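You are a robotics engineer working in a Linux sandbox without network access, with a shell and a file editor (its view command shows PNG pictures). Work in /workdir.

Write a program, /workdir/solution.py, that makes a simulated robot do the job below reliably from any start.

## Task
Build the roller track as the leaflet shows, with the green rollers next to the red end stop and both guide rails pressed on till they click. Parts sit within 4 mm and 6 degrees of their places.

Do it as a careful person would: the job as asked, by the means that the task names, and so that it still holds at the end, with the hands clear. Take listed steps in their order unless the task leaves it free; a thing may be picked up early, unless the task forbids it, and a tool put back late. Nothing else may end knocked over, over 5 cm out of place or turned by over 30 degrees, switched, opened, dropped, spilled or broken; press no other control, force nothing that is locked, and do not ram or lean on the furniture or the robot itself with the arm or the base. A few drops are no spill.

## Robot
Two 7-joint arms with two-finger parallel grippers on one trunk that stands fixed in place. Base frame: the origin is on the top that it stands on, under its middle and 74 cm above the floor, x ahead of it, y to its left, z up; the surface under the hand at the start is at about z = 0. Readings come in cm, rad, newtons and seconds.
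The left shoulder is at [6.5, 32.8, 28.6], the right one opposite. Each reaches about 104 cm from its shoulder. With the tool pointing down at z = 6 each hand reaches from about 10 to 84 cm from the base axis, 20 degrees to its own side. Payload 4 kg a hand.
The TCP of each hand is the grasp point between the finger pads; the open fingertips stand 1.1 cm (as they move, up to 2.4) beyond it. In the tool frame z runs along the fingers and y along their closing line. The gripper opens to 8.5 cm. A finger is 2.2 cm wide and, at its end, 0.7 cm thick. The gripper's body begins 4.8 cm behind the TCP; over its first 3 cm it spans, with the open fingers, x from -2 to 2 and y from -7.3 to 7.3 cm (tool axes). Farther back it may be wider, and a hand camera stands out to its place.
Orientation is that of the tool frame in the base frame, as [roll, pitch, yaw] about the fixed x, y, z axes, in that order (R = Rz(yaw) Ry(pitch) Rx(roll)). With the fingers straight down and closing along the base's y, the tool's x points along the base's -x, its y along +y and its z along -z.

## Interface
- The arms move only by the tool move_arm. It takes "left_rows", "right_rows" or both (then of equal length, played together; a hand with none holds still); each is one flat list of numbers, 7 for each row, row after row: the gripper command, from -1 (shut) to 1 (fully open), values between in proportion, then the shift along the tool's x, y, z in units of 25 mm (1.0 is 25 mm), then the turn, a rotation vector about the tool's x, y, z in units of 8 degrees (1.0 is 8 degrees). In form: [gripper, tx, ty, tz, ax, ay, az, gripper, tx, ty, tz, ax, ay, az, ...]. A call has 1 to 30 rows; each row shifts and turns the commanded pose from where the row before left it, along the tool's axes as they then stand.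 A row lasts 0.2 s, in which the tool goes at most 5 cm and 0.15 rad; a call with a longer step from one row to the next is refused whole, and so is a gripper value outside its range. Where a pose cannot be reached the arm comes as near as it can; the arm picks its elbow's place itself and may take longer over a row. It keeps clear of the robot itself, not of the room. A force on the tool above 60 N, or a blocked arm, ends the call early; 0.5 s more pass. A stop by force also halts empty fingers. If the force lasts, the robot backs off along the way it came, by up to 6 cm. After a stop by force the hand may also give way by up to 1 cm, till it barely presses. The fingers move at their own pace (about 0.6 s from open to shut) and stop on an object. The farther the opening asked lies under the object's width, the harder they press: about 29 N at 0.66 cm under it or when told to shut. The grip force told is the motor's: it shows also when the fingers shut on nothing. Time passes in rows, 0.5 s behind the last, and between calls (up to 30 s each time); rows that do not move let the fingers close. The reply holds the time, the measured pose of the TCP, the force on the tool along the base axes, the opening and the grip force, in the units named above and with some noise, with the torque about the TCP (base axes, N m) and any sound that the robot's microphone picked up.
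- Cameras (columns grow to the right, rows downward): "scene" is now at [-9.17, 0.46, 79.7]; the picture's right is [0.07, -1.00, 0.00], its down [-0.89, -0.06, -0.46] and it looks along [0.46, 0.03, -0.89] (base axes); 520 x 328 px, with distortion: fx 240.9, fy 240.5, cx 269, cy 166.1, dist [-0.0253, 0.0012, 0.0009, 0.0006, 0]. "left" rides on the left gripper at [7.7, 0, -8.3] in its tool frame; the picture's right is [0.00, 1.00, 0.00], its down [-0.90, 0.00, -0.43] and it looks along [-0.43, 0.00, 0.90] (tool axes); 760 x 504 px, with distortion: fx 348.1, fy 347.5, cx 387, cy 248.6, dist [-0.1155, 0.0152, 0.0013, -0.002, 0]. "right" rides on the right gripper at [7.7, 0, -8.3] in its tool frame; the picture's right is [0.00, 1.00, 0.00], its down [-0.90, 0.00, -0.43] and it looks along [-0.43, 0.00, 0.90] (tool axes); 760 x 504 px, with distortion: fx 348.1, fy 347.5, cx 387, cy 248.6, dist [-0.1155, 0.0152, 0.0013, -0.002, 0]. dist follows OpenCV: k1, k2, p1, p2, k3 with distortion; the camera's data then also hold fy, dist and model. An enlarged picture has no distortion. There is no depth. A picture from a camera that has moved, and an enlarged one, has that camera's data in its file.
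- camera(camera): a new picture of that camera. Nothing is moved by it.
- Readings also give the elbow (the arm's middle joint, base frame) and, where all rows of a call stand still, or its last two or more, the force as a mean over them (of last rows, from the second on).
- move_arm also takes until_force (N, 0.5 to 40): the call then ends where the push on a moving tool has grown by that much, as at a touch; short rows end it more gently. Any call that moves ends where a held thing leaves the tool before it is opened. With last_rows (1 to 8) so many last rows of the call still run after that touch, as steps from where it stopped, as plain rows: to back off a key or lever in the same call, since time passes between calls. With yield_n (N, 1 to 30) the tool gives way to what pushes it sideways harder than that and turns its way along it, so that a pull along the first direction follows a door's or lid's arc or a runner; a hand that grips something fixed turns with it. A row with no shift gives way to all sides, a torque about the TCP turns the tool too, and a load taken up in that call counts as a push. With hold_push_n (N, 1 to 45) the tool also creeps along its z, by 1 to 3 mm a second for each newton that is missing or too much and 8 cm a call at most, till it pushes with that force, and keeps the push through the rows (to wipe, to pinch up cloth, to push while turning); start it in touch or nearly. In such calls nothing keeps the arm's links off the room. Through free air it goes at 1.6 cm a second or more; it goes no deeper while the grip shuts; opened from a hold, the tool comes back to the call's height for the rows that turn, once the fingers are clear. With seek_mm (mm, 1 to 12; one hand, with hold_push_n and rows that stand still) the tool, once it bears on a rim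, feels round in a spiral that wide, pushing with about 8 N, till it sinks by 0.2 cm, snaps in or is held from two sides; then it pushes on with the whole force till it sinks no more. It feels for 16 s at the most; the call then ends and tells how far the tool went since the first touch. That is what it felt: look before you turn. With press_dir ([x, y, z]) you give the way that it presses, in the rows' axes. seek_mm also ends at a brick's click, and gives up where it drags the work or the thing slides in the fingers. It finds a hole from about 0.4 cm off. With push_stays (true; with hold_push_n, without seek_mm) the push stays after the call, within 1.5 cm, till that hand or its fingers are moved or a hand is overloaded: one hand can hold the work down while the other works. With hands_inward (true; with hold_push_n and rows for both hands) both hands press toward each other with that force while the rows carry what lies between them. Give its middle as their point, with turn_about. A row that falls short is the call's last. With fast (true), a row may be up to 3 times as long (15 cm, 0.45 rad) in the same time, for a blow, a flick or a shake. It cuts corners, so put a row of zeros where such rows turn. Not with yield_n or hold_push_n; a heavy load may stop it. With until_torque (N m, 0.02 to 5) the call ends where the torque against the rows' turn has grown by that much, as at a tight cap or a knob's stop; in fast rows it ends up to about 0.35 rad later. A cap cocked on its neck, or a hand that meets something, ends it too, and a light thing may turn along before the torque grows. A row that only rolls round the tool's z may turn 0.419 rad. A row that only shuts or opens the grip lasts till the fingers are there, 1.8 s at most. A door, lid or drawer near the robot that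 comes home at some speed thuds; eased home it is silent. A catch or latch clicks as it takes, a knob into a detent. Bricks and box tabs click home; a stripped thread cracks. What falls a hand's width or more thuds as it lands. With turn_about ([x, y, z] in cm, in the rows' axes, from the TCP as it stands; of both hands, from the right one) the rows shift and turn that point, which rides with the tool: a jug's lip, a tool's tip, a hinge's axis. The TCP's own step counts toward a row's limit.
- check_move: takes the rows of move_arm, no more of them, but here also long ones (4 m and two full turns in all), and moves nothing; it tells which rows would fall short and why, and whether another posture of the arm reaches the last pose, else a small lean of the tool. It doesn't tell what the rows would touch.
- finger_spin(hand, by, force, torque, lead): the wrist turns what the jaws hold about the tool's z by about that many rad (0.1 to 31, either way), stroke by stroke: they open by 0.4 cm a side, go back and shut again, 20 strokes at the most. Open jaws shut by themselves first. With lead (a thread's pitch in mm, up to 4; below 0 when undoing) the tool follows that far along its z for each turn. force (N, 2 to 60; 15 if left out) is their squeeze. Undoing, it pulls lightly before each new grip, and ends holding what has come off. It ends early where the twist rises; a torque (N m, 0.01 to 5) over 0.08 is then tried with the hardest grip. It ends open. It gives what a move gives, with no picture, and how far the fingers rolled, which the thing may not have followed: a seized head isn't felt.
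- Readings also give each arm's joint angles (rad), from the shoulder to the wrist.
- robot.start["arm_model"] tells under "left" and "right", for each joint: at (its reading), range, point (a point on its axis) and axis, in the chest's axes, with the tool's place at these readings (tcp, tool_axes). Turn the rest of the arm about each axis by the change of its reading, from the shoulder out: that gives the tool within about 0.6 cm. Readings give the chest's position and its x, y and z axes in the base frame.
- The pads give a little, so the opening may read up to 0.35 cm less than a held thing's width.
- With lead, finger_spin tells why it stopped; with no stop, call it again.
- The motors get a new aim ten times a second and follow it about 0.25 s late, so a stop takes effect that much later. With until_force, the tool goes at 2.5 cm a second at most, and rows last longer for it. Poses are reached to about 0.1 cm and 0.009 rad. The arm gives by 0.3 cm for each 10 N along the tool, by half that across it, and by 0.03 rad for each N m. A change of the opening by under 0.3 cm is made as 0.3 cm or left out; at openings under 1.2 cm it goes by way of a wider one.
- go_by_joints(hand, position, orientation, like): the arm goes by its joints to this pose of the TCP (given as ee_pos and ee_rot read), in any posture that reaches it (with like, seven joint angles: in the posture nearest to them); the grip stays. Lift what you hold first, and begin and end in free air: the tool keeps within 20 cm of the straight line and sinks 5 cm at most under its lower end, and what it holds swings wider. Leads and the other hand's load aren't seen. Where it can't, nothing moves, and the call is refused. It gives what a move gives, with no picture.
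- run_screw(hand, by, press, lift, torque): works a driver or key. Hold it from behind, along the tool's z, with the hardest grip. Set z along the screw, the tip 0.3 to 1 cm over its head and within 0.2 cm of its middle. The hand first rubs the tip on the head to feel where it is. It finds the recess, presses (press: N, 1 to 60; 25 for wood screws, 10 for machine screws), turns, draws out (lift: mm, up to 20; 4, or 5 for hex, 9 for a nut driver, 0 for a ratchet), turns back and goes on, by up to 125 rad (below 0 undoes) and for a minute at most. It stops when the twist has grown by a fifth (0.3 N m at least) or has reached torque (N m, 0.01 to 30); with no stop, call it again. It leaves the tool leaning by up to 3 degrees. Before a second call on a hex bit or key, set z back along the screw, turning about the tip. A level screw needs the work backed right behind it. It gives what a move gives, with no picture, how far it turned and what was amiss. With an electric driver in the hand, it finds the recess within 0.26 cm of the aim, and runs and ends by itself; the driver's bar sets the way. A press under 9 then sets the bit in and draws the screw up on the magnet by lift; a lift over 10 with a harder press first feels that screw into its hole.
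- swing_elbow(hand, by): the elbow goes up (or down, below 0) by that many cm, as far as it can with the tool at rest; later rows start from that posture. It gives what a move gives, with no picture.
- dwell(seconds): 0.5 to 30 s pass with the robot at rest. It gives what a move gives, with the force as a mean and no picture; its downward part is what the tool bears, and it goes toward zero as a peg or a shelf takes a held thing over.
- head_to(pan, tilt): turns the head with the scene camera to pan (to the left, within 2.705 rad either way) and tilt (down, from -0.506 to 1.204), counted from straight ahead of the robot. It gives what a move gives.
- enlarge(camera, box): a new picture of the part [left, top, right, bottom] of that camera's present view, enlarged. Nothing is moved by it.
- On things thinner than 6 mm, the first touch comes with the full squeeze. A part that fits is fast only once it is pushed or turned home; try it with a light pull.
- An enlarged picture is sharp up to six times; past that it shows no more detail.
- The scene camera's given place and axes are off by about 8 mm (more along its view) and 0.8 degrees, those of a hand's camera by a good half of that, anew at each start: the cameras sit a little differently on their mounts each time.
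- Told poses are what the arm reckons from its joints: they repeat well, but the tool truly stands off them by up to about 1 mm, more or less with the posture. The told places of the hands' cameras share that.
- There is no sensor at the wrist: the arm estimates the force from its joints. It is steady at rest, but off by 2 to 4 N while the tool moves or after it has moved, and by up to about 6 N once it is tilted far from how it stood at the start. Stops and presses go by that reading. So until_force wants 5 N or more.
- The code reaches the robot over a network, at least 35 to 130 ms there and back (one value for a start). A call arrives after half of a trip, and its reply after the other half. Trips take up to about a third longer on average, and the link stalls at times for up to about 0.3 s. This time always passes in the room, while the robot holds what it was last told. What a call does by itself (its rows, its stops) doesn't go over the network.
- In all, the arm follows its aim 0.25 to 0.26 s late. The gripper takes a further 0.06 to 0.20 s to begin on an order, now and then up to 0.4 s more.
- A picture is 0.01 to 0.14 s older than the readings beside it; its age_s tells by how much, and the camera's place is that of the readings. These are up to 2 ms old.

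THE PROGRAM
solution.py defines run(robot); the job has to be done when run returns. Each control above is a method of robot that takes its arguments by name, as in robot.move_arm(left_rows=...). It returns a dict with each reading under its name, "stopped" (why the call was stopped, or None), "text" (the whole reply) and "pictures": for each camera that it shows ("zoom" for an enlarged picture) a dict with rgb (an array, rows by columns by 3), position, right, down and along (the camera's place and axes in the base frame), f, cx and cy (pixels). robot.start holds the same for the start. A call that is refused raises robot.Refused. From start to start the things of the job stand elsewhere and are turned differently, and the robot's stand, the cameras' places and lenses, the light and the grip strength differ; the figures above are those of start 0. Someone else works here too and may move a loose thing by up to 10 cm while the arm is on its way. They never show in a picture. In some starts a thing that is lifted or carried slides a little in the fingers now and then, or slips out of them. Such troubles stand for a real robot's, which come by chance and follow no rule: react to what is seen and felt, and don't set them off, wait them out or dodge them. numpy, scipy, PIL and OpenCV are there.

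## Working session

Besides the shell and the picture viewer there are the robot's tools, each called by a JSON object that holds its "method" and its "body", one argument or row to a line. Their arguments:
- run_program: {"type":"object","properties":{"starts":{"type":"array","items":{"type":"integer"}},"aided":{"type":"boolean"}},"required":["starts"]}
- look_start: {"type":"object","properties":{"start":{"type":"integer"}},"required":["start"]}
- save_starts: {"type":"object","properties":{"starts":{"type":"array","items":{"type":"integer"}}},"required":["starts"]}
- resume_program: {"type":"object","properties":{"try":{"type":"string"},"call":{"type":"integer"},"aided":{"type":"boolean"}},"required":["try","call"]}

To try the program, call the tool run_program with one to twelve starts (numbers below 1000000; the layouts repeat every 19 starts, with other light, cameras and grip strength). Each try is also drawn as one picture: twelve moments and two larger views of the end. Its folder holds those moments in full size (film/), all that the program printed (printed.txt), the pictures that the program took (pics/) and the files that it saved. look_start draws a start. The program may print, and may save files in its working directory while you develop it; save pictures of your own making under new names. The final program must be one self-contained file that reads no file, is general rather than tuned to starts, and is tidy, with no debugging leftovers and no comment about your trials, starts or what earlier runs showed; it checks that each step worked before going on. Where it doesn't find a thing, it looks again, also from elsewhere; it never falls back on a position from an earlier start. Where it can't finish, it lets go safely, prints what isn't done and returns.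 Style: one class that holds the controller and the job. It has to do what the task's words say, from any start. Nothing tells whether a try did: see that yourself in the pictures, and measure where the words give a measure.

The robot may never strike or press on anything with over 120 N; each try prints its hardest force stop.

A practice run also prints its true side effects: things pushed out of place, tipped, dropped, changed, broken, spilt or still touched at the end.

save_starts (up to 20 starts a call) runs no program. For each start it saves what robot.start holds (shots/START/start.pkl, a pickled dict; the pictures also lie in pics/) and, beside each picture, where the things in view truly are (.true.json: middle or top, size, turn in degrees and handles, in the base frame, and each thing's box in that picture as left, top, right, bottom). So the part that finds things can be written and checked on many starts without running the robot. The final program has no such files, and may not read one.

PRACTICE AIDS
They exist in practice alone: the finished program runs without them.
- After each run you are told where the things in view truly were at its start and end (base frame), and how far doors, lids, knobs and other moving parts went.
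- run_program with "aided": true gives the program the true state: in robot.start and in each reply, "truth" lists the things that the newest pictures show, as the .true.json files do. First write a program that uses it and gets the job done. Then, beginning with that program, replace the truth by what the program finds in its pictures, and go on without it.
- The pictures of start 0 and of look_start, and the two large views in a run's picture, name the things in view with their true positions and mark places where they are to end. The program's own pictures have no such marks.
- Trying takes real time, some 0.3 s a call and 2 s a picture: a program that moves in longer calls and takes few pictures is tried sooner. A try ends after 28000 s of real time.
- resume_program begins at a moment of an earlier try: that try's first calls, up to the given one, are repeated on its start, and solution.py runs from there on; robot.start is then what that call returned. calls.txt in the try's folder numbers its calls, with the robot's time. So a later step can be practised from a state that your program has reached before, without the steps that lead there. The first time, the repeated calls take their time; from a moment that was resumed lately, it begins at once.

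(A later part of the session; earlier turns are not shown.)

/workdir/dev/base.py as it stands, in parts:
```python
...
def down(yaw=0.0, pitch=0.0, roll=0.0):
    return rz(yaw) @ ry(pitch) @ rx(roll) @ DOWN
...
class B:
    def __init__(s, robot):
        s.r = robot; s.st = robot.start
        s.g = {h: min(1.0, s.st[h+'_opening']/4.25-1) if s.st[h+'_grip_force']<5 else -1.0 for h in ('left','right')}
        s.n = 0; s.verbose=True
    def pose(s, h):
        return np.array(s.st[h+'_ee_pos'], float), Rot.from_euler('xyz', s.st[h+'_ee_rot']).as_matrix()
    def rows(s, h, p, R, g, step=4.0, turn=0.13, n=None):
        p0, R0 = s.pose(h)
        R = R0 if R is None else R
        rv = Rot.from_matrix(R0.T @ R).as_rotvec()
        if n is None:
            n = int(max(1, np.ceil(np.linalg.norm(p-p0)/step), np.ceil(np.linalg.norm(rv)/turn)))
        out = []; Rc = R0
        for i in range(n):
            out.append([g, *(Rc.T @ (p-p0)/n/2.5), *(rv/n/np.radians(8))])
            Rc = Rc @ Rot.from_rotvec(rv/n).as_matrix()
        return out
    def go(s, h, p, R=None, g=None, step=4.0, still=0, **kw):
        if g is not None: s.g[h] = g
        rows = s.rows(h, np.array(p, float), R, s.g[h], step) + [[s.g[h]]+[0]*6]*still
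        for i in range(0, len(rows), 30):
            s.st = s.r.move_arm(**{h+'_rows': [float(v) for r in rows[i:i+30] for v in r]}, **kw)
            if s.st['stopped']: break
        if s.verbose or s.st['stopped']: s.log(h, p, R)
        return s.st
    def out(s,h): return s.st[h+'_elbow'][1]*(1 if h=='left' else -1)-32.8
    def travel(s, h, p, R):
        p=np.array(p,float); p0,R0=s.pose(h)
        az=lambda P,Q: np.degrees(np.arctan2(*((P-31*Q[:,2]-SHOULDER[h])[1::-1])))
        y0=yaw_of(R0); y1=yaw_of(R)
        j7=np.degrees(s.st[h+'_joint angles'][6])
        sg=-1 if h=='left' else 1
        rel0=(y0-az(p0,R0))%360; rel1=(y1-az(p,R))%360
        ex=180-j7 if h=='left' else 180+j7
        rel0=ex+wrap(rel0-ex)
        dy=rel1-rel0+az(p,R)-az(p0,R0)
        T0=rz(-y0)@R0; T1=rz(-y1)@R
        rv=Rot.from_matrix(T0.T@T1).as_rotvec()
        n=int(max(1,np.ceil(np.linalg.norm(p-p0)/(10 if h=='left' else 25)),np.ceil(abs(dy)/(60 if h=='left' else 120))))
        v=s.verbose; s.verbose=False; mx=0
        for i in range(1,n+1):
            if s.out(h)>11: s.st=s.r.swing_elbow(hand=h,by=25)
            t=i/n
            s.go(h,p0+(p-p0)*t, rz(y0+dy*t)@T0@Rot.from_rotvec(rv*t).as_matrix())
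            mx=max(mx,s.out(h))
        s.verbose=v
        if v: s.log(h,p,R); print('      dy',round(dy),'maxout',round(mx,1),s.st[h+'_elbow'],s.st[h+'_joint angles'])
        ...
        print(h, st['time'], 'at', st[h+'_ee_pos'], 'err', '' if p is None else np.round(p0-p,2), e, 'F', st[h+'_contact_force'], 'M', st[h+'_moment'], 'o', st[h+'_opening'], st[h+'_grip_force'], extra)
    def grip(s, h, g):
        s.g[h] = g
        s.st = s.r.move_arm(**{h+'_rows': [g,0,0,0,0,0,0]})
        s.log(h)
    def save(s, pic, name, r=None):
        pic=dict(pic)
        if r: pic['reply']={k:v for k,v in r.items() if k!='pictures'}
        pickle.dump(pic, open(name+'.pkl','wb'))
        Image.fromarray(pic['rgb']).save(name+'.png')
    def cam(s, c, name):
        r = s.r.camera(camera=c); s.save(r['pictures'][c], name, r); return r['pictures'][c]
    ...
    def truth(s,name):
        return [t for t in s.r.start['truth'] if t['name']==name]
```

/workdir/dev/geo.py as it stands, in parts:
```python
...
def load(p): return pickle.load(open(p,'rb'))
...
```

```bash
cd /workdir; cat dev/base.py > solution.py; cat >> solution.py <<'EOF'

def run(robot):
    b = B(robot)
    h='right'
    b.travel(h, [30,10,20], down(0))
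    p0,R0=b.pose(h)
    def show(tag):
        p,R=b.pose(h)
        print(tag,np.round((p-p0)@R0,2),np.round(Rot.from_matrix(R0.T@R).as_rotvec()*1000,1),b.st[h+'_joint angles'])
    for i in range(16):
        b.st=robot.move_arm(right_rows=[1,0,0,0,0,0,(0.002 if i<10 else -0.002)/np.radians(8)]); show('yaw')
    for i in range(16):
        b.st=robot.move_arm(right_rows=[1,0,(0.03 if i<10 else -0.03)/2.5,0,0,0,0]); show('y')
    for i in range(4):
        b.st=robot.move_arm(right_rows=[1,0,0,0,0,0,0]*3); show('still')
    for i in range(3):
        b.st=robot.dwell(seconds=2); show('dwell')
    for i in range(6):
        b.st=robot.move_arm(right_rows=[1,0,0,(0.4 if i%2==0 else -0.4),0,0,0]); show('z')
EOF
```

```text
(no output)
```

{"method": "run_program", "body": {
  "starts": [0],
  "aided": true
}}

```text
start 0: the program ran to its end; ended at 45 s after 46 calls; force stops 0; side effects: none; picture: runs/006_start0/film.png
truly, at the start (base frame, cm): steel roller middle [32.5, 35.0, 2.6], turned 0.0 degrees; steel roller middle [44.5, 35.0, 2.6], turned 0.0 degrees; steel roller middle [32.5, -29.5, 2.6], turned 0.0 degrees; steel roller middle [44.5, -29.5, 2.6], turned 0.0 degrees; green brake roller middle [38.5, 35.0, 2.6], turned 0.0 degrees; green brake roller middle [38.5, -29.5, 2.6], turned 0.0 degrees; end stop middle [26.5, 35.0, 3.7], turned 0.0 degrees; guide rail middle [33.5, -14.5, 2.3], turned 0.0 degrees; guide rail middle [33.5, -18.9, 2.3], turned 0.0 degrees; track frame middle [32.5, 15.0, 4.1], turned 0.0 degrees; leaflet middle [59.9, 8.0, 13.3], turned -90.0 degrees; brown work board middle [32.5, 5.0, 0.9], turned -90.0 degrees
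truly, at the end (base frame, cm): steel roller middle [32.5, 35.0, 2.6], turned 0.0 degrees; steel roller middle [44.5, 35.0, 2.6], turned 0.0 degrees; steel roller middle [32.5, -29.5, 2.6], turned 0.0 degrees; steel roller middle [44.5, -29.5, 2.6], turned 0.0 degrees; green brake roller middle [38.5, 35.0, 2.6], turned 0.0 degrees; green brake roller middle [38.5, -29.5, 2.6], turned 0.0 degrees; end stop middle [26.5, 35.0, 3.7], turned 0.0 degrees; guide rail middle [33.5, -14.5, 2.3], turned 0.0 degrees; guide rail middle [33.5, -18.9, 2.3], turned 0.0 degrees; track frame middle [32.5, 15.0, 4.1], turned 0.0 degrees; brown work board middle [32.5, 5.0, 0.9], turned -90.0 degrees; leaflet middle [59.9, 8.0, 13.3], turned -90.0 degrees
58, 0.525, -0.003, 1.508, 0.002, 1.107, 2.07]
y [-0.08  0.06 -0.01] [-1.  2.  9.] [1.058, 0.527, -0.003, 1.504, 0.002, 1.108, 2.068]
y [-0.08  0.06 -0.02] [-1.  2.  9.] [1.058, 0.527, -0.003, 1.504, 0.002, 1.108, 2.068]
y [-0.08  0.06 -0.02] [-1.  2.  9.] [1.058, 0.527, -0.003, 1.504, 0.002, 1.108, 2.068]
y [-0.06  0.17  0.01] [-1.  2.  9.] [1.059, 0.529, -0.003, 1.501, 0.002, 1.11, 2.066]
y [-0.07  0.16  0.01] [-1.  2.  9.] [1.059, 0.529, -0.003, 1.503, 0.002, 1.11, 2.068]
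y [-0.07  0.17  0.01] [-1.  2.  9.] [1.059, 0.529, -0.003, 1.501, 0.002, 1.11, 2.068]
y [-0.07  0.27  0.01] [-1.  2.  9.] [1.059, 0.531, -0.005, 1.499, 0.003, 1.112, 2.066]
y [-0.08  0.26  0.01] [-1.  2.  9.] [1.059, 0.531, -0.005, 1.499, 0.003, 1.112, 2.066]
y [-0.08  0.26  0.01] [-1.  2.  9.] [1.059, 0.531, -0.003, 1.499, 0.003, 1.112, 2.066]
y [-0.08  0.26  0.01] [-1.  2.  9.] [1.059, 0.531, -0.005, 1.499, 0.002, 1.112, 2.066]
y [-0.08  0.26  0.01] [-1.  2.  9.] [1.059, 0.531, -0.003, 1.499, 0.003, 1.112, 2.066]
y [-0.08  0.26  0.01] [-1.  2.  9.] [1.059, 0.531, -0.003, 1.499, 0.003, 1.112, 2.066]
y [-0.09  0.16  0.01] [-1.  2.  9.] [1.058, 0.529, -0.005, 1.503, 0.003, 1.11, 2.068]
y [-0.08  0.16  0.01] [-1.  2.  9.] [1.059, 0.529, -0.005, 1.503, 0.003, 1.11, 2.066]
y [-0.08  0.16  0.02] [-1.  2.  9.] [1.059, 0.529, -0.005, 1.503, 0.003, 1.11, 2.066]
still [-0.08  0.16  0.02] [-1.  2.  9.] [1.059, 0.529, -0.005, 1.503, 0.003, 1.11, 2.066]
still [-0.08  0.16  0.01] [-1.  2.  9.] [1.059, 0.529, -0.005, 1.503, 0.003, 1.11, 2.066]
still [-0.08  0.16  0.02] [-1.  2.  9.] [1.059, 0.529, -0.005, 1.503, 0.003, 1.11, 2.066]
still [-0.08  0.16  0.02] [-1.  2.  9.] [1.059, 0.529, -0.005, 1.503, 0.003, 1.11, 2.066]
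dwell [-0.08  0.16  0.02] [-1.  2.  9.] [1.059, 0.529, -0.005, 1.503, 0.003, 1.11, 2.066]
dwell [-0.08  0.16  0.02] [-1.  2.  9.] [1.059, 0.529, -0.005, 1.503, 0.003, 1.11, 2.066]
dwell [-0.08  0.16  0.02] [-1.  2.  9.] [1.059, 0.529, -0.005, 1.503, 0.003, 1.11, 2.066]
z [-0.02  0.1   0.99] [-1.  2.  9.] [1.058, 0.538, -0.007, 1.522, 0.005, 1.082, 2.065]
z [-0.04  0.1  -0.05] [-3.2  2.   9. ] [1.056, 0.527, -0.01, 1.504, 0.005, 1.108, 2.065]
z [-0.07  0.14  1.01] [-1.  2.  9.] [1.054, 0.541, -0.012, 1.518, 0.007, 1.082, 2.063]
z [-0.02  0.08 -0.01] [-3.2  2.   9. ] [1.052, 0.527, -0.016, 1.506, 0.009, 1.108, 2.061]
z [-0.04  0.11  1.05] [-1.  2.  9.] [1.051, 0.541, -0.017, 1.52, 0.01, 1.082, 2.061]
z [-0.02  0.09  0.02] [-1.  2.  9.] [1.049, 0.527, -0.021, 1.504, 0.012, 1.108, 2.059]
```

```bash
cd /workdir; head -20 runs/006_start0/printed.txt
```

```text
right 1.8 at [29.9, 10.05, 19.99] err [-0.1   0.05 -0.01] [-0.0016 -0.002  -0.0016] F [0.8, -2.9, 0.0] M [0.4, 0.03, 0.0] o 8.52 0.1 []
      dy 0 maxout 0 [16.8, -14.8, 65.0] [1.061, 0.527, -0.003, 1.506, 0.003, 1.11, 2.075]
yaw [-0.1  -0.04  0.01] [-1.  2. -0.] [1.056, 0.525, -0.005, 1.508, 0.003, 1.108, 2.079]
yaw [-0.1  -0.04  0.01] [-1.  2. -0.] [1.056, 0.525, -0.005, 1.508, 0.003, 1.108, 2.079]
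yaw [-0.1  -0.04  0.01] [-1.  2. -0.] [1.056, 0.525, -0.005, 1.508, 0.003, 1.108, 2.079]
yaw [-0.1  -0.04  0.01] [-1.  2. -0.] [1.056, 0.525, -0.005, 1.508, 0.003, 1.108, 2.079]
yaw [-0.09 -0.04  0.02] [-1.  2.  9.] [1.058, 0.525, -0.003, 1.508, 0.002, 1.108, 2.07]
yaw [-0.1  -0.04  0.02] [-1.  2.  9.] [1.058, 0.525, -0.003, 1.508, 0.002, 1.108, 2.07]
yaw [-0.1  -0.04  0.02] [-1.  2.  9.] [1.058, 0.525, -0.003, 1.508, 0.002, 1.108, 2.07]
yaw [-0.1  -0.04  0.02] [-1.  2.  9.] [1.058, 0.525, -0.003, 1.508, 0.002, 1.108, 2.07]
yaw [-0.09 -0.04  0.02] [-1.  2. 18.] [1.059, 0.525, -0.002, 1.508, 0.0, 1.108, 2.061]
yaw [-0.1  -0.04  0.02] [-1.  2. 18.] [1.059, 0.525, -0.002, 1.508, 0.0, 1.107, 2.063]
yaw [-0.1  -0.04  0.02] [-1.  2. 18.] [1.059, 0.525, -0.002, 1.508, 0.0, 1.107, 2.063]
yaw [-0.1  -0.04  0.02] [-1.  2. 18.] [1.059, 0.525, -0.002, 1.508, 0.0, 1.107, 2.063]
yaw [-0.11 -0.05  0.02] [-1.  2.  9.] [1.058, 0.525, -0.003, 1.508, 0.002, 1.107, 2.07]
yaw [-0.1  -0.04  0.02] [-1.  2.  9.] [1.058, 0.525, -0.003, 1.508, 0.002, 1.107, 2.07]
yaw [-0.1  -0.04  0.02] [-1.  2.  9.] [1.058, 0.525, -0.003, 1.508, 0.002, 1.107, 2.07]
yaw [-0.1  -0.04  0.02] [-1.  2.  9.] [1.058, 0.525, -0.003, 1.508, 0.002, 1.107, 2.07]
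y [-0.1  -0.04  0.02] [-1.  2.  9.] [1.058, 0.525, -0.003, 1.508, 0.002, 1.107, 2.07]
y [-0.08  0.06 -0.01] [-1.  2.  9.] [1.058, 0.527, -0.003, 1.504, 0.002, 1.108, 2.068]
```

```bash
cd /workdir; cat > dev/vis.py <<'EOF'
import numpy as np, pickle, cv2
from types import SimpleNamespace as NS
from scipy.spatial.transform import Rotation as Rot
from scipy.optimize import least_squares

def pose(p=(0,0,0), R=None):
    T=np.eye(4); T[:3,3]=p
    if R is not None: T[:3,:3]=R
    return T
def twist(v): return pose(v[:3], Rot.from_rotvec(v[3:6]).as_matrix())
def apply(T,P): return P@T[:3,:3].T+T[:3,3]
inv=np.linalg.inv
s_,c_=0.43,0.9028
MOUNT=pose([7.7,0,-8.3], np.array([[0,1,0],[-c_,0,-s_],[-s_,0,c_]]).T)

def view(pic, hand):
    R=np.array([pic['right'],pic['down'],pic['along']]).T
    U,_,Vt=np.linalg.svd(R)
    op=pic['reply'][hand+'_opening'] if 'reply' in pic and hand!='scene' else 8.5
    return NS(hand=hand,rgb=pic['rgb'],img=cv2.GaussianBlur(pic['rgb'].astype(np.float32),(0,0),0.7),told=pose(pic['position'],U@Vt),
              f=np.array([pic['f'],pic.get('fy',pic['f'])]),c=np.array([pic['cx'],pic['cy']]),dist=np.array(pic.get('dist',np.zeros(5))),opening=op)
def project(v,Q,k=(0,0,0,0)):
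    z=np.maximum(Q[...,2],1e-3); x=Q[...,0]/z; y=Q[...,1]/z
    r2=np.minimum(x*x+y*y,4); k1,k2,p1,p2,k3=v.dist
    g=1+r2*(k1+k[3]+r2*(k2+r2*k3))
    return np.stack([x*g+2*p1*x*y+p2*(r2+2*x*x), y*g+p1*(r2+2*y*y)+2*p2*x*y],-1)*v.f*(1+k[0])+v.c+k[1:3]
def blocked(C,P,boxes,eps=0.06):
    if len(boxes)==0: return np.zeros(len(P),bool)
    D=P-C; L=np.linalg.norm(D,axis=1); D=D/L[:,None]; D[np.abs(D)<1e-9]=1e-9
    B=np.asarray(boxes,float)
    a=(B[None,:,0::2]-C)/D[:,None]; b=(B[None,:,1::2]-C)/D[:,None]
    t0=np.minimum(a,b).max(2); t1=np.maximum(a,b).min(2)
    return ((np.minimum(t1,L[:,None])-np.maximum(t0,0))>eps).any(1)
def finger_boxes(o):
    e=1.3*np.sqrt(max(0,1-(o/8.52)**2)); h=o/2; out=[[-4,4,-4,4,-14,-5.0]]
    for s in (-1,1):
        for x,y0,y1,z0,z1 in [(1.3,h-0.25,h+1.1,-3+e,1.3+e),(1.3,h,h+2.0,-3+e,-0.3+e),(2.2,h-0.6,h+3.2,-5+e,-2.0+e),(2.2,min(h-0.6,1.0),h+4,-9,-4.6+e)]:
            out.append([-x,x,*sorted((s*y0,s*y1)),z0,z1])
    return out
def seg(a,b,step=0.35,trim=0.12):
    a=np.array(a,float);b=np.array(b,float);L=np.linalg.norm(b-a)
    n=step if isinstance(step,int) else max(1,int(round(L/step)))
    t=(trim+(L-2*trim)*(np.arange(n)+0.5)/n)/L
    return np.hstack([a+t[:,None]*(b-a),np.tile((b-a)/L,(n,1))])
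def ring(c,r,n=12):
    a=np.arange(n)*2*np.pi/n; z=np.zeros(n)
    return np.stack([c[0]+r*np.cos(a),c[1]+r*np.sin(a),c[2]+z,-np.sin(a),np.cos(a),z],1)
def limbs(a,b,r,C,n):
    a=np.array(a,float);b=np.array(b,float);d=(b-a)/np.linalg.norm(b-a)
    w=C-a; w=w-d*(w@d); L=np.linalg.norm(w); w=w/L; s=np.cross(d,w); k=min(r/L,0.99)
    return np.vstack([seg(a+o,b+o,n,0) for o in (r*(k*w+g*np.sqrt(1-k*k)*s) for g in (-1,1))])
def sample(img,pts):
    return cv2.remap(img,pts[...,0].astype(np.float32),pts[...,1].astype(np.float32),cv2.INTER_LINEAR,borderMode=cv2.BORDER_REPLICATE)
def search(v,uv,nrm,R):
    s=np.arange(-R-1.5,R+1.51,0.5); tan=nrm[:,::-1]*[1,-1]
    prof=sum(sample(v.img,uv[:,None]+s[None,:,None]*nrm[:,None]+t*tan[:,None]) for t in (-1.5,0,1.5))/3
    g=np.linalg.norm(prof[:,2:]-prof[:,:-2],axis=2); s=s[1:-1]
    peak=(g[:,1:-1]>=g[:,:-2])&(g[:,1:-1]>g[:,2:])
    sc=np.where(peak,np.sqrt(g[:,1:-1])*np.exp(-0.5*(s[1:-1]/(0.8*R))**2),0)
    i=sc.argmax(1)+1; j=np.arange(len(i)); a,b,c=g[j,i-1],g[j,i],g[j,i+1]
    off=s[i]+0.25*np.clip((a-c)/np.minimum(a-2*b+c,-1e-6),-1,1)
    return off,np.where(sc.max(1)>0,b,0)
EOF
cat > dev/fitgeo.py <<'EOF'
from vis import *
import glob,sys
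G=dict(L=15.5,vo=7.6,vi=6.2,h1=2.9,h2=4.2,pitch=4.25,u0=0.0,sw=0.43,ch=0.2,cb=12.9,cn=12.9,hc=2.9,pu=13.8,pn=13.8,pv=6.9,ph=5.6,su=14.2,sv=3.5,sh=5.6,pr=0.25,tr=0.15)
def frame(g,C):
    g=NS(**g); E=[]; B=[]
    sl=g.u0+g.pitch*(np.arange(6)-2.5)
    for s in (-1,1):
        for v in (g.vi,g.vo):
            e=g.L if v==g.vo else 12.5
            E.append(seg([-e,s*v,0],[e,s*v,0],24))
        B.append([-g.L,g.L,*sorted((s*g.vi,s*g.vo)),0,g.h1])
        lo=np.r_[-g.L,sl+g.sw]; hi=np.r_[sl-g.sw,g.L]
        for k,(a,b) in enumerate(zip(lo,hi)):
            B.append([a,b,*sorted((s*g.vi,s*g.vo)),g.h1,g.h2-g.ch]); a2=a+g.ch*(k>0); b2=b-g.ch*(k<6)
            B.append([a2,b2,*sorted((s*g.vi,s*g.vo)),g.h1,g.h2])
            for v in (g.vi,g.vo):
                E.append(seg([a2,s*v,g.h2],[b2,s*v,g.h2],5))
                for u in (a,b): E.append(seg([u,s*v,g.h1],[u,s*v,g.h2-g.ch],2))
            for u in (a2,b2): E.append(seg([u,s*g.vi,g.h2],[u,s*g.vo,g.h2],3))
        for u in sl:
            for v in (g.vi,g.vo): E.append(seg([u-g.sw,s*v,g.h1],[u+g.sw,s*v,g.h1],1))
        cb=g.cb if s>0 else g.cn
        B.append([*sorted((s*cb,s*g.L)),-g.vi,g.vi,0,g.hc])
        for u in (cb,g.L):
            for z in (0,g.hc): E.append(seg([s*u,-g.vi,z],[s*u,g.vi,z],14))
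        for u,v,z0,z1 in [(g.pu,s*g.pv,g.h2,g.ph),(-g.pn,s*g.pv,g.h2,g.ph),(g.su,s*g.sv,g.hc,g.sh)]:
            E.append(limbs([u,v,z0+0.3],[u,v,z1-0.3],g.pr,C,3)); E.append(ring([u,v,z1],g.tr,8))
    return np.vstack(E),B
runs=sys.argv[1:]
V=[];keys=list(G)
for r,run in enumerate(runs):
    for h,hand in enumerate(['left','right']):
        for i in range(9):
            v=view(pickle.load(open(f'{run}/{hand}{i}.pkl','rb')),hand); v.id=r*2+h; v.y=10 if run.endswith('start2') else 15; v.i=i; V.append(v)
nc=2*len(runs)
def unpack(x): return dict(zip(keys,x[:len(keys)])), x[len(keys):].reshape(nc,-1)
def geom(v,g,c):
    F=pose([32.5,v.y,1.2])@twist(c[6:12]); cam=v.told@twist(c[:6]); T=inv(cam)@F
    E,B=frame(g,inv(T)[:3,3]); return E,B,T
x=np.r_[[G[k] for k in keys],np.zeros(nc*16)]; x0=x.copy()
sig=np.r_[[0.5]*len(keys),np.tile([.5,.5,.5,.01,.01,.01,.3,.3,.3,.003,.003,.003,1e-5,1e-4,1e-4,1e-5],nc)]
import os
if os.environ.get('K'): sig[len(keys):].reshape(nc,16)[:,12:]=[.02,5,5,.02]
for it,R in enumerate([12,12,9,7,5,4,3,2.5,2,2]):
    g,cs=unpack(x); M=[]
    for v in V:
        c=cs[v.id]; E,B,T=geom(v,g,c); Q=apply(T,E[:,:3]); uv=project(v,Q,c[12:]); d=project(v,apply(T,E[:,:3]+0.02*E[:,3:]),c[12:])-uv
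        ln=np.linalg.norm(d,axis=1); n=(d/ln[:,None])[:,::-1]*[1,-1]
        ok=(uv>6).all(1)&(uv<[754,498]).all(1)&(Q[:,2]>1)&~blocked(inv(T)[:3,3],E[:,:3],B)&~blocked(MOUNT[:3,3],apply(MOUNT,Q),finger_boxes(8.5))&(ln>0.1)
        idx=np.where(ok)[0]; off,st=search(v,uv[idx],n[idx],R); w=np.clip((st-2)/6,0,1)
        M.append((idx,uv[idx]+off[:,None]*n[idx],n[idx],w))
    def resv(v,m,g,c):
        E,B,T=geom(v,g,c); return ((project(v,apply(T,E[m[0],:3]),c[12:])-m[1])*m[2]).sum(1)*m[3]
    for inner in range(2):
        g,cs=unpack(x); H=np.diag(1/sig**2); bb=-(x-x0)/sig**2; allr=[]
        for v,m in zip(V,M):
            r0=resv(v,m,g,cs[v.id]); allr.append(r0[m[3]>0.9]); cols=list(range(len(keys)))*(it>=4)+list(len(keys)+v.id*16+np.arange(16)); J=[]
            for k in cols:
                xx=x.copy(); xx[k]+=1e-4; g2,c2=unpack(xx); J.append((resv(v,m,g2,c2[v.id])-r0)/1e-4)
            J=np.array(J).T; W=1/(1+(r0/(R/3))**2)
            H[np.ix_(cols,cols)]+=J.T@(J*W[:,None]); bb[cols]-=J.T@(r0*W)
        x+=np.linalg.solve(H,bb)
    print(it,R,np.median(np.abs(np.concatenate(allr))).round(3),flush=True)
g,cs=unpack(x); print({k:round(float(v),3) for k,v in g.items()})
np.set_printoptions(suppress=True,linewidth=200)
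for c in cs: print(c[:3].round(2),np.degrees(c[3:6]).round(2),c[6:9].round(2),np.degrees(c[9:12]).round(2),c[12:].round(4))
print([round(float(np.median(np.abs(a))),2) for a in allr])
pickle.dump((g,cs),open('/tmp/geo.pkl','wb'))
for v,m in zip(V,M):
    if v.id<2:
        im=cv2.resize(v.rgb,None,fx=2,fy=2,interpolation=cv2.INTER_CUBIC); E,B,T=geom(v,g,cs[v.id]); uv=project(v,apply(T,E[m[0],:3]),cs[v.id][12:])
        for p,w in zip(uv,m[3]): cv2.circle(im,tuple(np.round(p*2+0.5).astype(int)),1,(0,255,0) if w>0.5 else (255,0,0),-1)
        cv2.imwrite(f'/tmp/ov_{v.hand}{v.i}.png',im[:,:,::-1])
EOF
cd dev; time python3 fitgeo.py ../runs/005_start0 ../runs/005_start5 ../runs/005_start2
```

```text
Traceback (most recent call last):
  File "/workdir/dev/fitgeo.py", line 34, in <module>
    v=view(pickle.load(open(f'{run}/{hand}{i}.pkl','rb')),hand); v.id=r*2+h; v.y=10 if run.endswith('start2') else 15; v.i=i; V.append(v)
  File "/workdir/dev/vis.py", line 19, in view
    op=pic['reply'][hand+'_opening'] if 'reply' in pic and hand!='scene' else 8.5
       ~~~~~~~~~~~~^^^^^^^^^^^^^^^^^
KeyError: 'left_opening'

real	0m0.586s
user	0m0.517s
sys	0m0.109s
```

```bash
cd /workdir/dev; python3 -c "
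import pickle
p=pickle.load(open('../runs/005_start0/left0.pkl','rb')); print({k:(v if k!='truth' else '..') for k,v in p['reply'].items()})"; sed -i "s/op=pic\['reply'\]\[hand+'_opening'\] if.*/op=pic.get('opening',8.5)/" vis.py; time python3 fitgeo.py ../runs/005_start0 ../runs/005_start5 ../runs/005_start2
```

```text
{'stopped': None, 'text': 'taken', 'taken': '', 'truth': '..'}
0 12 2.164
1 12 1.234
2 9 0.85
3 7 0.75
4 5 0.447
5 4 0.409
6 3 0.39
7 2.5 0.375
8 2 0.36
9 2 0.352
{'L': 15.514, 'vo': 7.599, 'vi': 6.218, 'h1': 3.003, 'h2': 4.362, 'pitch': 4.359, 'u0': -0.002, 'sw': 0.467, 'ch': -0.022, 'cb': 13.024, 'cn': 13.052, 'hc': 2.937, 'pu': 13.822, 'pn': 13.823, 'pv': 6.91, 'ph': 5.685, 'su': 14.315, 'sv': 3.505, 'sh': 5.59, 'pr': 0.298, 'tr': 0.192}
[-0.01  0.12 -0.31] [-0.33 -0.15  0.14] [ 0.02 -0.1  -0.08] [-0.06  0.05 -0.06] [ 0. -0. -0.  0.]
[ 0.05 -0.27 -0.74] [-0.27 -0.22  0.1 ] [-0.05 -0.01 -0.01] [-0.01  0.02 -0.13] [-0.  0. -0.  0.]
[ 0.23 -0.03 -0.75] [-0.12 -0.19  0.39] [-0.06 -0.14  0.01] [0.01 0.02 0.13] [ 0.  0. -0. -0.]
[ 0.4  -0.11  0.45] [ 0.1  -0.28  0.18] [-0.05  0.03 -0.06] [ 0.08 -0.04 -0.1 ] [ 0. -0. -0. -0.]
[-0.25  0.13  0.33] [-0.33 -0.65 -0.21] [ 0.11 -0.04 -0.03] [-0.03 -0.03  0.03] [ 0. -0. -0. -0.]
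[ 0.32 -0.32  0.73] [-0.23  0.35  0.25] [-0.03 -0.13 -0.06] [-0.15  0.03 -0.09] [-0. -0. -0.  0.]
[0.45, 0.31, 0.29, 0.42, 0.43, 0.56, 0.53, 0.47, 0.27, 0.18, 0.29, 0.24, 0.28, 0.29, 0.47, 0.41, 0.51, 0.36, 0.44, 0.27, 0.26, 0.31, 0.31, 0.86, 0.61, 0.39, 0.4, 0.35, 0.63, 0.27, 0.23, 0.43, 0.67, 0.6, 0.52, 0.39, 0.28, 0.28, 0.21, 0.27, 0.24, 0.41, 0.29, 0.29, 0.28, 0.35, 0.33, 0.22, 0.32, 0.43, 0.92, 0.26, 0.52, 0.3]
real	1m53.735s
user	2m26.883s
sys	0m0.491s
```

View /tmp/ov_left6.png

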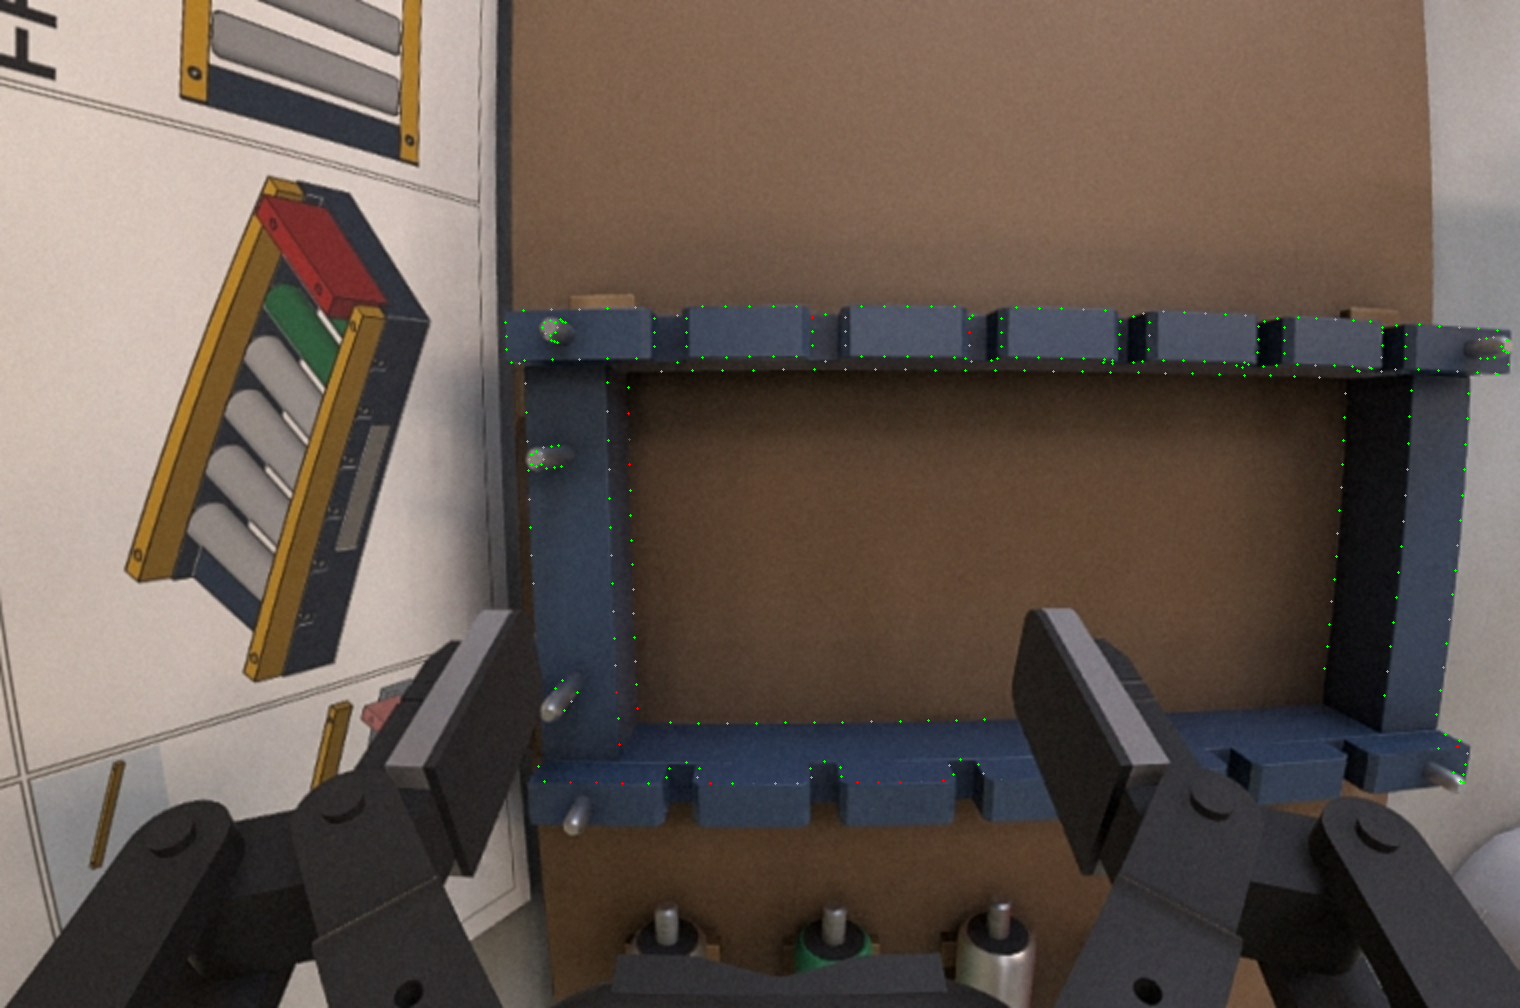

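```bash
cd /workdir/dev; export OMP_NUM_THREADS=1; cat > model.py <<'EOF'
from vis import *
G=dict(L=15.5,vo=7.6,vi=6.2,h1=3.0,h2=4.4,pitch=4.36,u0=0.0,sw=0.43,ch=0.22,cb=13.05,cn=13.05,hc=2.97,pu=13.8,pn=13.8,pv=6.9,ph=5.7,su=14.3,sv=3.5,sh=5.6,pr=0.28,tr=0.19)
EOF
sed -n '/^def frame/,/return np.vstack/p' fitgeo.py >> model.py
cat > t1.py <<'EOF'
from model import *
import sys
np.set_printoptions(suppress=True,linewidth=200)
g,cs=pickle.load(open('/tmp/geo.pkl','rb'))
for r,run in enumerate(['../runs/005_start0','../runs/005_start5','../runs/005_start2']):
  for h,hand in enumerate(['left','right']):
    c=cs[2*r+h]; D=[]
    for i in range(9):
        v=view(pickle.load(open(f'{run}/{hand}{i}.pkl','rb')),hand)
        F=pose([32.5,10 if run.endswith('2') else 15,1.2]); T=inv(v.told@twist(c[:6]))@F
        E,B=frame(G,inv(T)[:3,3]); Q=apply(T,E[:,:3]); uv=project(v,Q)
        ok=(uv>6).all(1)&(uv<[754,498]).all(1)&(Q[:,2]>1)&~blocked(inv(T)[:3,3],E[:,:3],B)&~blocked(MOUNT[:3,3],apply(MOUNT,Q),finger_boxes(8.5))
        E=E[ok]; x=np.zeros(6)
        for R in (4,3,2,1.5):
            Tx=T@twist(x); uv=project(v,apply(Tx,E[:,:3])); d=project(v,apply(Tx,E[:,:3]+.02*E[:,3:]))-uv; n=(d/np.linalg.norm(d,axis=1)[:,None])[:,::-1]*[1,-1]
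            off,st=search(v,uv,n,R); w=np.clip((st-2)/6,0,1); q=uv+off[:,None]*n
            s=least_squares(lambda x:((project(v,apply(T@twist(x),E[:,:3]))-q)*n).sum(1)*w,x,loss='cauchy',f_scale=0.4); x=s.x
        D.append((v,E,q,n,w,F))
        if r==0: print(hand,i,x[:3].round(2),np.degrees(x[3:]).round(2),np.median(np.abs(s.fun[w>.9])).round(2))
    def res(x):
        out=[]
        for i,(v,E,q,n,w,F) in enumerate(D):
            T=inv(v.told@twist(x[:6]))@F@twist(x[6:12])@twist(x[16+6*i:22+6*i])
            e=((project(v,apply(T,E[:,:3]),x[12:16])-q)*n).sum(1)*w; out.append(e/np.sqrt(1+(e/.6)**2))
        return np.r_[np.concatenate(out),x[16:]/np.tile([.04,.04,.04,.001,.001,.001],9),x[12:16]/[.05,10,10,.05]]
    s=least_squares(res,np.r_[c[:12],np.zeros(4+54)],max_nfev=6,x_scale='jac'); c=s.x
    print(c[:3].round(2),np.degrees(c[3:6]).round(2),c[6:9].round(2),np.degrees(c[9:12]).round(2),c[12:16].round(4),c[16:].reshape(9,6).std(0).round(4))
EOF
time python3 t1.py
```

```text
left 0 [ 0.02 -0.07 -0.15] [0.03 0.04 0.02] 0.38
left 1 [ 0.08 -0.09 -0.03] [-0.05  0.03 -0.12] 0.24
left 2 [-0.01 -0.07 -0.09] [ 0.01  0.01 -0.08] 0.29
left 3 [ 0.   -0.12 -0.06] [-0.07  0.02 -0.09] 0.29
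left 4 [ 0.04 -0.13 -0.06] [ 0.23 -0.1  -0.2 ] 0.33
left 5 [-0.03 -0.1   0.09] [-0.1   0.64 -0.13] 0.4
left 6 [ 0.03 -0.11 -0.02] [ 0.07  0.07 -0.01] 0.33
left 7 [ 0.03 -0.1  -0.1 ] [ 0.06  0.05 -0.06] 0.42
left 8 [-0.   -0.11 -0.1 ] [-0.01  0.03 -0.04] 0.32
[-0.05  0.11 -0.16] [-0.14 -0.27  0.16] [ 0.02 -0.1  -0.09] [ 0.01  0.02 -0.09] [-0.0049 -1.3886 -1.3491 -0.0004] [0.0156 0.0165 0.0246 0.0001 0.0002 0.0003]
right 0 [-0.07 -0.02 -0.02] [ 0.06 -0.05 -0.1 ] 0.23
right 1 [-0.03 -0.03 -0.  ] [ 0.04 -0.03 -0.12] 0.31
right 2 [-0.06 -0.   -0.03] [ 0.13  0.03 -0.12] 0.25
right 3 [-0.05 -0.02 -0.03] [ 0.19  0.   -0.11] 0.29
right 4 [-0.04 -0.01  0.01] [-0.02 -0.04 -0.15] 0.35
right 5 [-0.1  -0.02  0.13] [-0.11  0.62 -0.16] 0.37
right 6 [-0.09 -0.01 -0.  ] [ 0.09 -0.08 -0.21] 0.31
right 7 [-0.1   0.02  0.01] [ 0.08  0.09 -0.09] 0.26
right 8 [-0.03 -0.    0.01] [-0.01 -0.09 -0.09] 0.28
[ 0.04 -0.28 -0.6 ] [-0.06 -0.29  0.02] [-0.06 -0.02 -0.04] [ 0.1   0.01 -0.05] [-0.0042 -0.6252 -1.3054 -0.0004] [0.0186 0.0138 0.0129 0.0001 0.0002 0.0003]
[ 0.18 -0.02 -0.66] [ 0.05 -0.21  0.45] [-0.06 -0.14  0.01] [0.02 0.02 0.1 ] [-0.0035 -0.7959 -1.0924 -0.0006] [0.0232 0.0202 0.0205 0.0001 0.0002 0.0004]
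[ 0.39 -0.1   0.54] [ 0.19 -0.39  0.15] [-0.05  0.03 -0.08] [ 0.16 -0.04 -0.08] [-0.0024 -1.0062 -0.4113 -0.0009] [0.0161 0.0233 0.0141 0.0001 0.0001 0.0003]
[-0.28  0.16  0.44] [-0.22 -0.64 -0.19] [ 0.11 -0.04 -0.05] [-0.03 -0.05  0.02] [-0.0032 -0.2854 -0.2212 -0.0006] [0.0098 0.0112 0.0089 0.0001 0.0002 0.0002]
[ 0.32 -0.32  0.84] [-0.03  0.24  0.3 ] [-0.03 -0.13 -0.04] [-0.03  0.   -0.16] [-0.0047 -0.8084 -1.4594 -0.0006] [0.0193 0.0185 0.013  0.0001 0.0002 0.0002]
real	0m6.769s
user	0m6.450s
sys	0m0.201s
```

```bash
cd /workdir; python3 - <<'EOF'
s=open('dev/base.py').read()
s=s.replace("s.n = 0; s.verbose=True","s.n = 0; s.verbose=True; s.cmd={h:s.pose(h) for h in ('left','right')}")
s=s.replace("""        p0, R0 = s.pose(h)
        R = R0 if R is None else R
        rv =""","""        p0, R0 = s.cmd[h]
        R = R0 if R is None else R
        s.cmd[h]=(p,R)
        rv =""")
s=s.replace("""            if s.st['stopped']: break
""","""            if s.st['stopped']:
                s.cmd[h]=s.pose(h); break
""")
s=s.replace("if s.out(h)>11: s.st=s.r.swing_elbow(hand=h,by=25)","if s.out(h)>11: s.st=s.r.swing_elbow(hand=h,by=25)")
s=s.replace("pic=dict(pic)\n","pic=dict(pic); pic['st']={k:v for k,v in s.st.items() if k!='pictures'}\n")
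s=s.replace("""    def grip(s, h, g):
""","""    def grip(s, h, o):
        g=o/4.26-1
""")
open('dev/base.py','w').write(s)
EOF
cat dev/base.py > solution.py; cat >> solution.py <<'EOF'

def run(robot):
    b = B(robot)
    F=np.array(b.truth('track frame')[0]['centre']); F[2]=0
    off={'left':np.array([0.02,-0.1,-0.08]),'right':np.array([-0.06,-0.02,-0.02])}
    park={'left':([36,36,26],90),'right':([35,-25,26],-90)}
    b.travel('right', [35,-25,26], down(-90))
    b.travel('left', [36,36,26], down(90))
    st=sorted(b.truth('steel roller'),key=lambda t:-t['centre'][1]); gr=sorted(b.truth('green brake roller'),key=lambda t:t['centre'][1])
    last=None
    for k,t in enumerate(st+gr):
        P=np.array(t['centre']); P[2]=2.55; h='left' if P[1]>0 else 'right'; R=down(90 if h=='left' else -90)
        if last and last!=h: b.travel(last,park[last][0],down(park[last][1]))
        last=h
        print('ROLLER',k)
        b.travel(h,P+[0,0,13],R); b.cam(h,f'ro{k}a')
        b.grip(h,4.6)
        b.go(h,P+[0,0,6],R); b.cam(h,f'ro{k}b')
        b.go(h,P+[0,0,1.5],R,step=1.5,until_force=10)
        b.grip(h,0); b.cam(h,f'ro{k}c')
        b.go(h,P+[0,0,10],R,step=2.5)
        Q=F+[4.36*(k-2.5),0,4.55]+off[h]
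        b.travel(h,Q+[0,0,8],R); b.cam(h,f'ro{k}d')
        b.go(h,Q+[0,0,3.8],R,step=2); b.cam(h,f'ro{k}e')
        b.go(h,Q+[0,0,1.2],R,step=0.4,until_force=7)
        b.grip(h,3.5)
        b.go(h,Q+[0,0,10],R,step=2); b.cam(h,f'ro{k}f')
    h='left'; print('STOP')
    P=np.array(b.truth('end stop')[0]['centre']); P[2]=6.2; R=down(90,22)
    b.travel(h,P+[0,0,11],R); b.cam(h,'sa')
    b.grip(h,4.0)
    b.go(h,P+[0,0,4],R); b.cam(h,'sb')
    b.go(h,P+[0,0,0.2],R,step=1.5,until_force=10)
    b.grip(h,0); b.cam(h,'sc')
    b.go(h,P+[0,0,9],R,step=2.5)
    Q=F+[14.3,0,9.2]+off[h]
    b.travel(h,Q+[0,0,6],R); b.cam(h,'sd')
    b.go(h,Q+[0,0,3.4],R,step=2); b.cam(h,'se')
    b.go(h,Q+[0,0,-0.3],R,step=0.3,until_force=8)
    b.grip(h,3.0)
    b.go(h,Q+[0,0,8],R,step=2); b.cam(h,'sf')
    b.travel(h,park[h][0],down(90))
    h='right'
    for k,t in enumerate(sorted(b.truth('guide rail'),key=lambda t:-t['centre'][1])):
        print('RAIL',k)
        P=np.array(t['centre']); P[2]=3.4; P[0]-=5.2; R=down(0)
        b.travel(h,P+[0,0,12],R); b.cam(h,f'ra{k}a')
        b.grip(h,3.4)
        b.go(h,P+[0,0,4],R); b.cam(h,f'ra{k}b')
        b.go(h,P+[0,0,1.0],R,step=1.5,until_force=10)
        b.grip(h,0); b.cam(h,f'ra{k}c')
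        b.go(h,P+[0,0,11],R,step=2.5)
        Q=F+[-5.2,6.9*(1-2*k),7.8]+off[h]
        b.travel(h,Q+[0,0,6.6],R); b.cam(h,f'ra{k}d')
        b.go(h,Q+[0,0,2.9],R,step=2); b.cam(h,f'ra{k}e')
        b.go(h,Q+[0,0,0.6],R,step=0.3,until_force=8); b.cam(h,f'ra{k}f')
        b.grip(h,2.6)
        b.go(h,Q+[0,0,8],R,step=2); b.cam(h,f'ra{k}g')
EOF
```

```text
(no output)
```

{"method": "run_program", "body": {
  "starts": [0],
  "aided": true
}}

```text
start 0: the program ran to its end; ended at 231 s after 193 calls; force stops 0; side effects: none; picture: runs/007_start0/film.png
truly, at the start (base frame, cm): steel roller middle [32.5, 35.0, 2.6], turned 0.0 degrees; steel roller middle [44.5, 35.0, 2.6], turned 0.0 degrees; steel roller middle [32.5, -29.5, 2.6], turned 0.0 degrees; steel roller middle [44.5, -29.5, 2.6], turned 0.0 degrees; green brake roller middle [38.5, 35.0, 2.6], turned 0.0 degrees; green brake roller middle [38.5, -29.5, 2.6], turned 0.0 degrees; end stop middle [26.5, 35.0, 3.7], turned 0.0 degrees; guide rail middle [33.5, -14.5, 2.3], turned 0.0 degrees; guide rail middle [33.5, -18.9, 2.3], turned 0.0 degrees; track frame middle [32.5, 15.0, 4.1], turned 0.0 degrees; leaflet middle [59.9, 8.0, 13.3], turned -90.0 degrees; brown work board middle [32.5, 5.0, 0.9], turned -90.0 degrees
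truly, at the end (base frame, cm): steel roller middle [21.5, 14.9, 4.6], turned 0.0 degrees; steel roller middle [25.9, 14.9, 4.6], turned 0.0 degrees; steel roller middle [30.3, 15.0, 4.6], turned 0.0 degrees; steel roller middle [34.7, 14.8, 4.6], turned 0.0 degrees; green brake roller middle [43.5, 15.0, 4.6], turned 0.0 degrees; green brake roller middle [39.0, 14.8, 4.6], turned 0.0 degrees; end stop middle [46.8, 15.0, 6.7], turned 0.0 degrees; guide rail middle [30.5, -5.3, 2.3], turned 18.0 degrees; guide rail middle [32.5, 8.1, 6.8], turned 0.0 degrees; track frame middle [32.5, 15.0, 4.1], turned 0.0 degrees; brown work board middle [32.5, 5.0, 0.9], turned -90.0 degrees; leaflet middle [59.9, 8.0, 13.3], turned -90.0 degrees; bundle of card pads middle [60.6, 57.0, 1.4], turned -87.0 degrees
.18] err [-0.09  0.07 -0.2 ] [-0.0056  0.     -0.0016] F [0.7, -0.4, 0.1] M [0.08, 0.25, -0.14] o 0.0 23.0 []
      dy 0 maxout 0 [15.5, -4.22, 57.81] [1.269, 0.803, 0.134, 1.187, -0.103, 1.162, 2.005]
right 203.7 at [27.25, 21.9, 10.49] err [ 0.01  0.02 -0.19] [-0.0016  0.     -0.0016] F [2.7, -1.1, 0.7] M [0.04, 0.47, -0.03] o 0.0 23.1 []
right 206.3 at [27.26, 21.87, 8.15] err [ 0.02 -0.01 -0.23] [-0.0016  0.     -0.0016] F [0.9, -0.5, 0.8] M [-0.04, 0.33, -0.08] o 0.0 23.4 []
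right 207.9 at [27.26, 21.96, 8.32] err   F [1.4, -0.4, 2.7] M [0.16, 0.15, 0.05] o 2.57 0.0 []
right 209.3 at [27.26, 21.93, 15.56] err [ 0.02  0.05 -0.22] [ 0.0006 -0.     -0.0036] F [0.5, -1.6, -1.9] M [0.02, 0.13, -0.06] o 2.59 0.1 []
RAIL 1
right 213.4 at [28.17, -18.85, 15.16] err [-0.13  0.05 -0.24] [ 0.0016 -0.     -0.0036] F [0.1, -1.4, -0.4] M [0.11, 0.15, 0.03] o 2.59 0.1 []
      dy 0 maxout 0 [10.91, -29.4, 70.2] [0.723, 0.141, 0.18, 2.304, -0.04, 0.696, 2.625]
right 214.8 at [28.17, -18.8, 15.15] err   F [0.2, -1.2, -0.4] M [0.1, 0.17, 0.01] o 3.41 0.1 []
right 215.8 at [28.29, -18.85, 7.2] err [-0.01  0.05 -0.2 ] [-0.0036  0.     -0.0016] F [0.7, -0.9, 2.9] M [0.05, 0.2, -0.03] o 3.41 0.1 []
right 218.0 at [28.27, -18.79, 4.19] err [-0.03  0.11 -0.21] [-0.0016  0.     -0.0016] F [1.6, -1.0, -0.4] M [0.11, 0.29, 0.05] o 3.41 0.1 []
right 219.2 at [28.27, -18.79, 4.21] err   F [0.9, -0.5, 0.1] M [0.02, 0.17, 0.0] o 1.39 28.6 []
right 221.0 at [28.26, -18.86, 14.2] err [-0.04  0.04 -0.2 ] [ 0.0006 -0.     -0.0016] F [-0.2, -1.0, -2.1] M [0.14, -0.01, 0.11] o 1.39 28.5 []
right 224.1 at [27.18, 8.17, 14.16] err [-0.06  0.09 -0.22] [-0.0016  0.002  -0.0016] F [-0.5, -0.8, -1.1] M [-0.15, 0.09, 0.06] o 1.39 28.2 []
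      dy 0 maxout 0 [16.99, -14.21, 64.6] [1.065, 0.543, -0.04, 1.698, 0.024, 0.902, 2.025]
right 225.4 at [27.26, 8.15, 10.47] err [ 0.02  0.07 -0.21] [-0.0016  0.002  -0.0016] F [0.4, -2.3, -0.5] M [0.29, 0.08, 0.07] o 1.39 28.4 []
right 228.1 at [27.27, 8.21, 8.72] err [0.03 0.13 0.34] [ 0.0006 -0.     -0.0016] F [1.8, -2.3, 1.8] M [0.11, 0.25, -0.14] o 1.39 29.0 ["stopped in row 8 (right hand): the force on the tool changed by as much as was asked; the commanded pose now lies on the row's line, as far along as the tool got"]
right 229.5 at [27.27, 8.21, 8.72] err   F [1.6, -2.0, 1.2] M [0.07, 0.17, -0.08] o 2.64 0.0 []
right 230.8 at [27.21, 8.01, 15.82] err [-0.03 -0.07  0.04] [ 0.0016 -0.     -0.0016] F [0.9, 0.2, 0.1] M [-0.26, 0.12, 0.03] o 2.64 0.0 []
```

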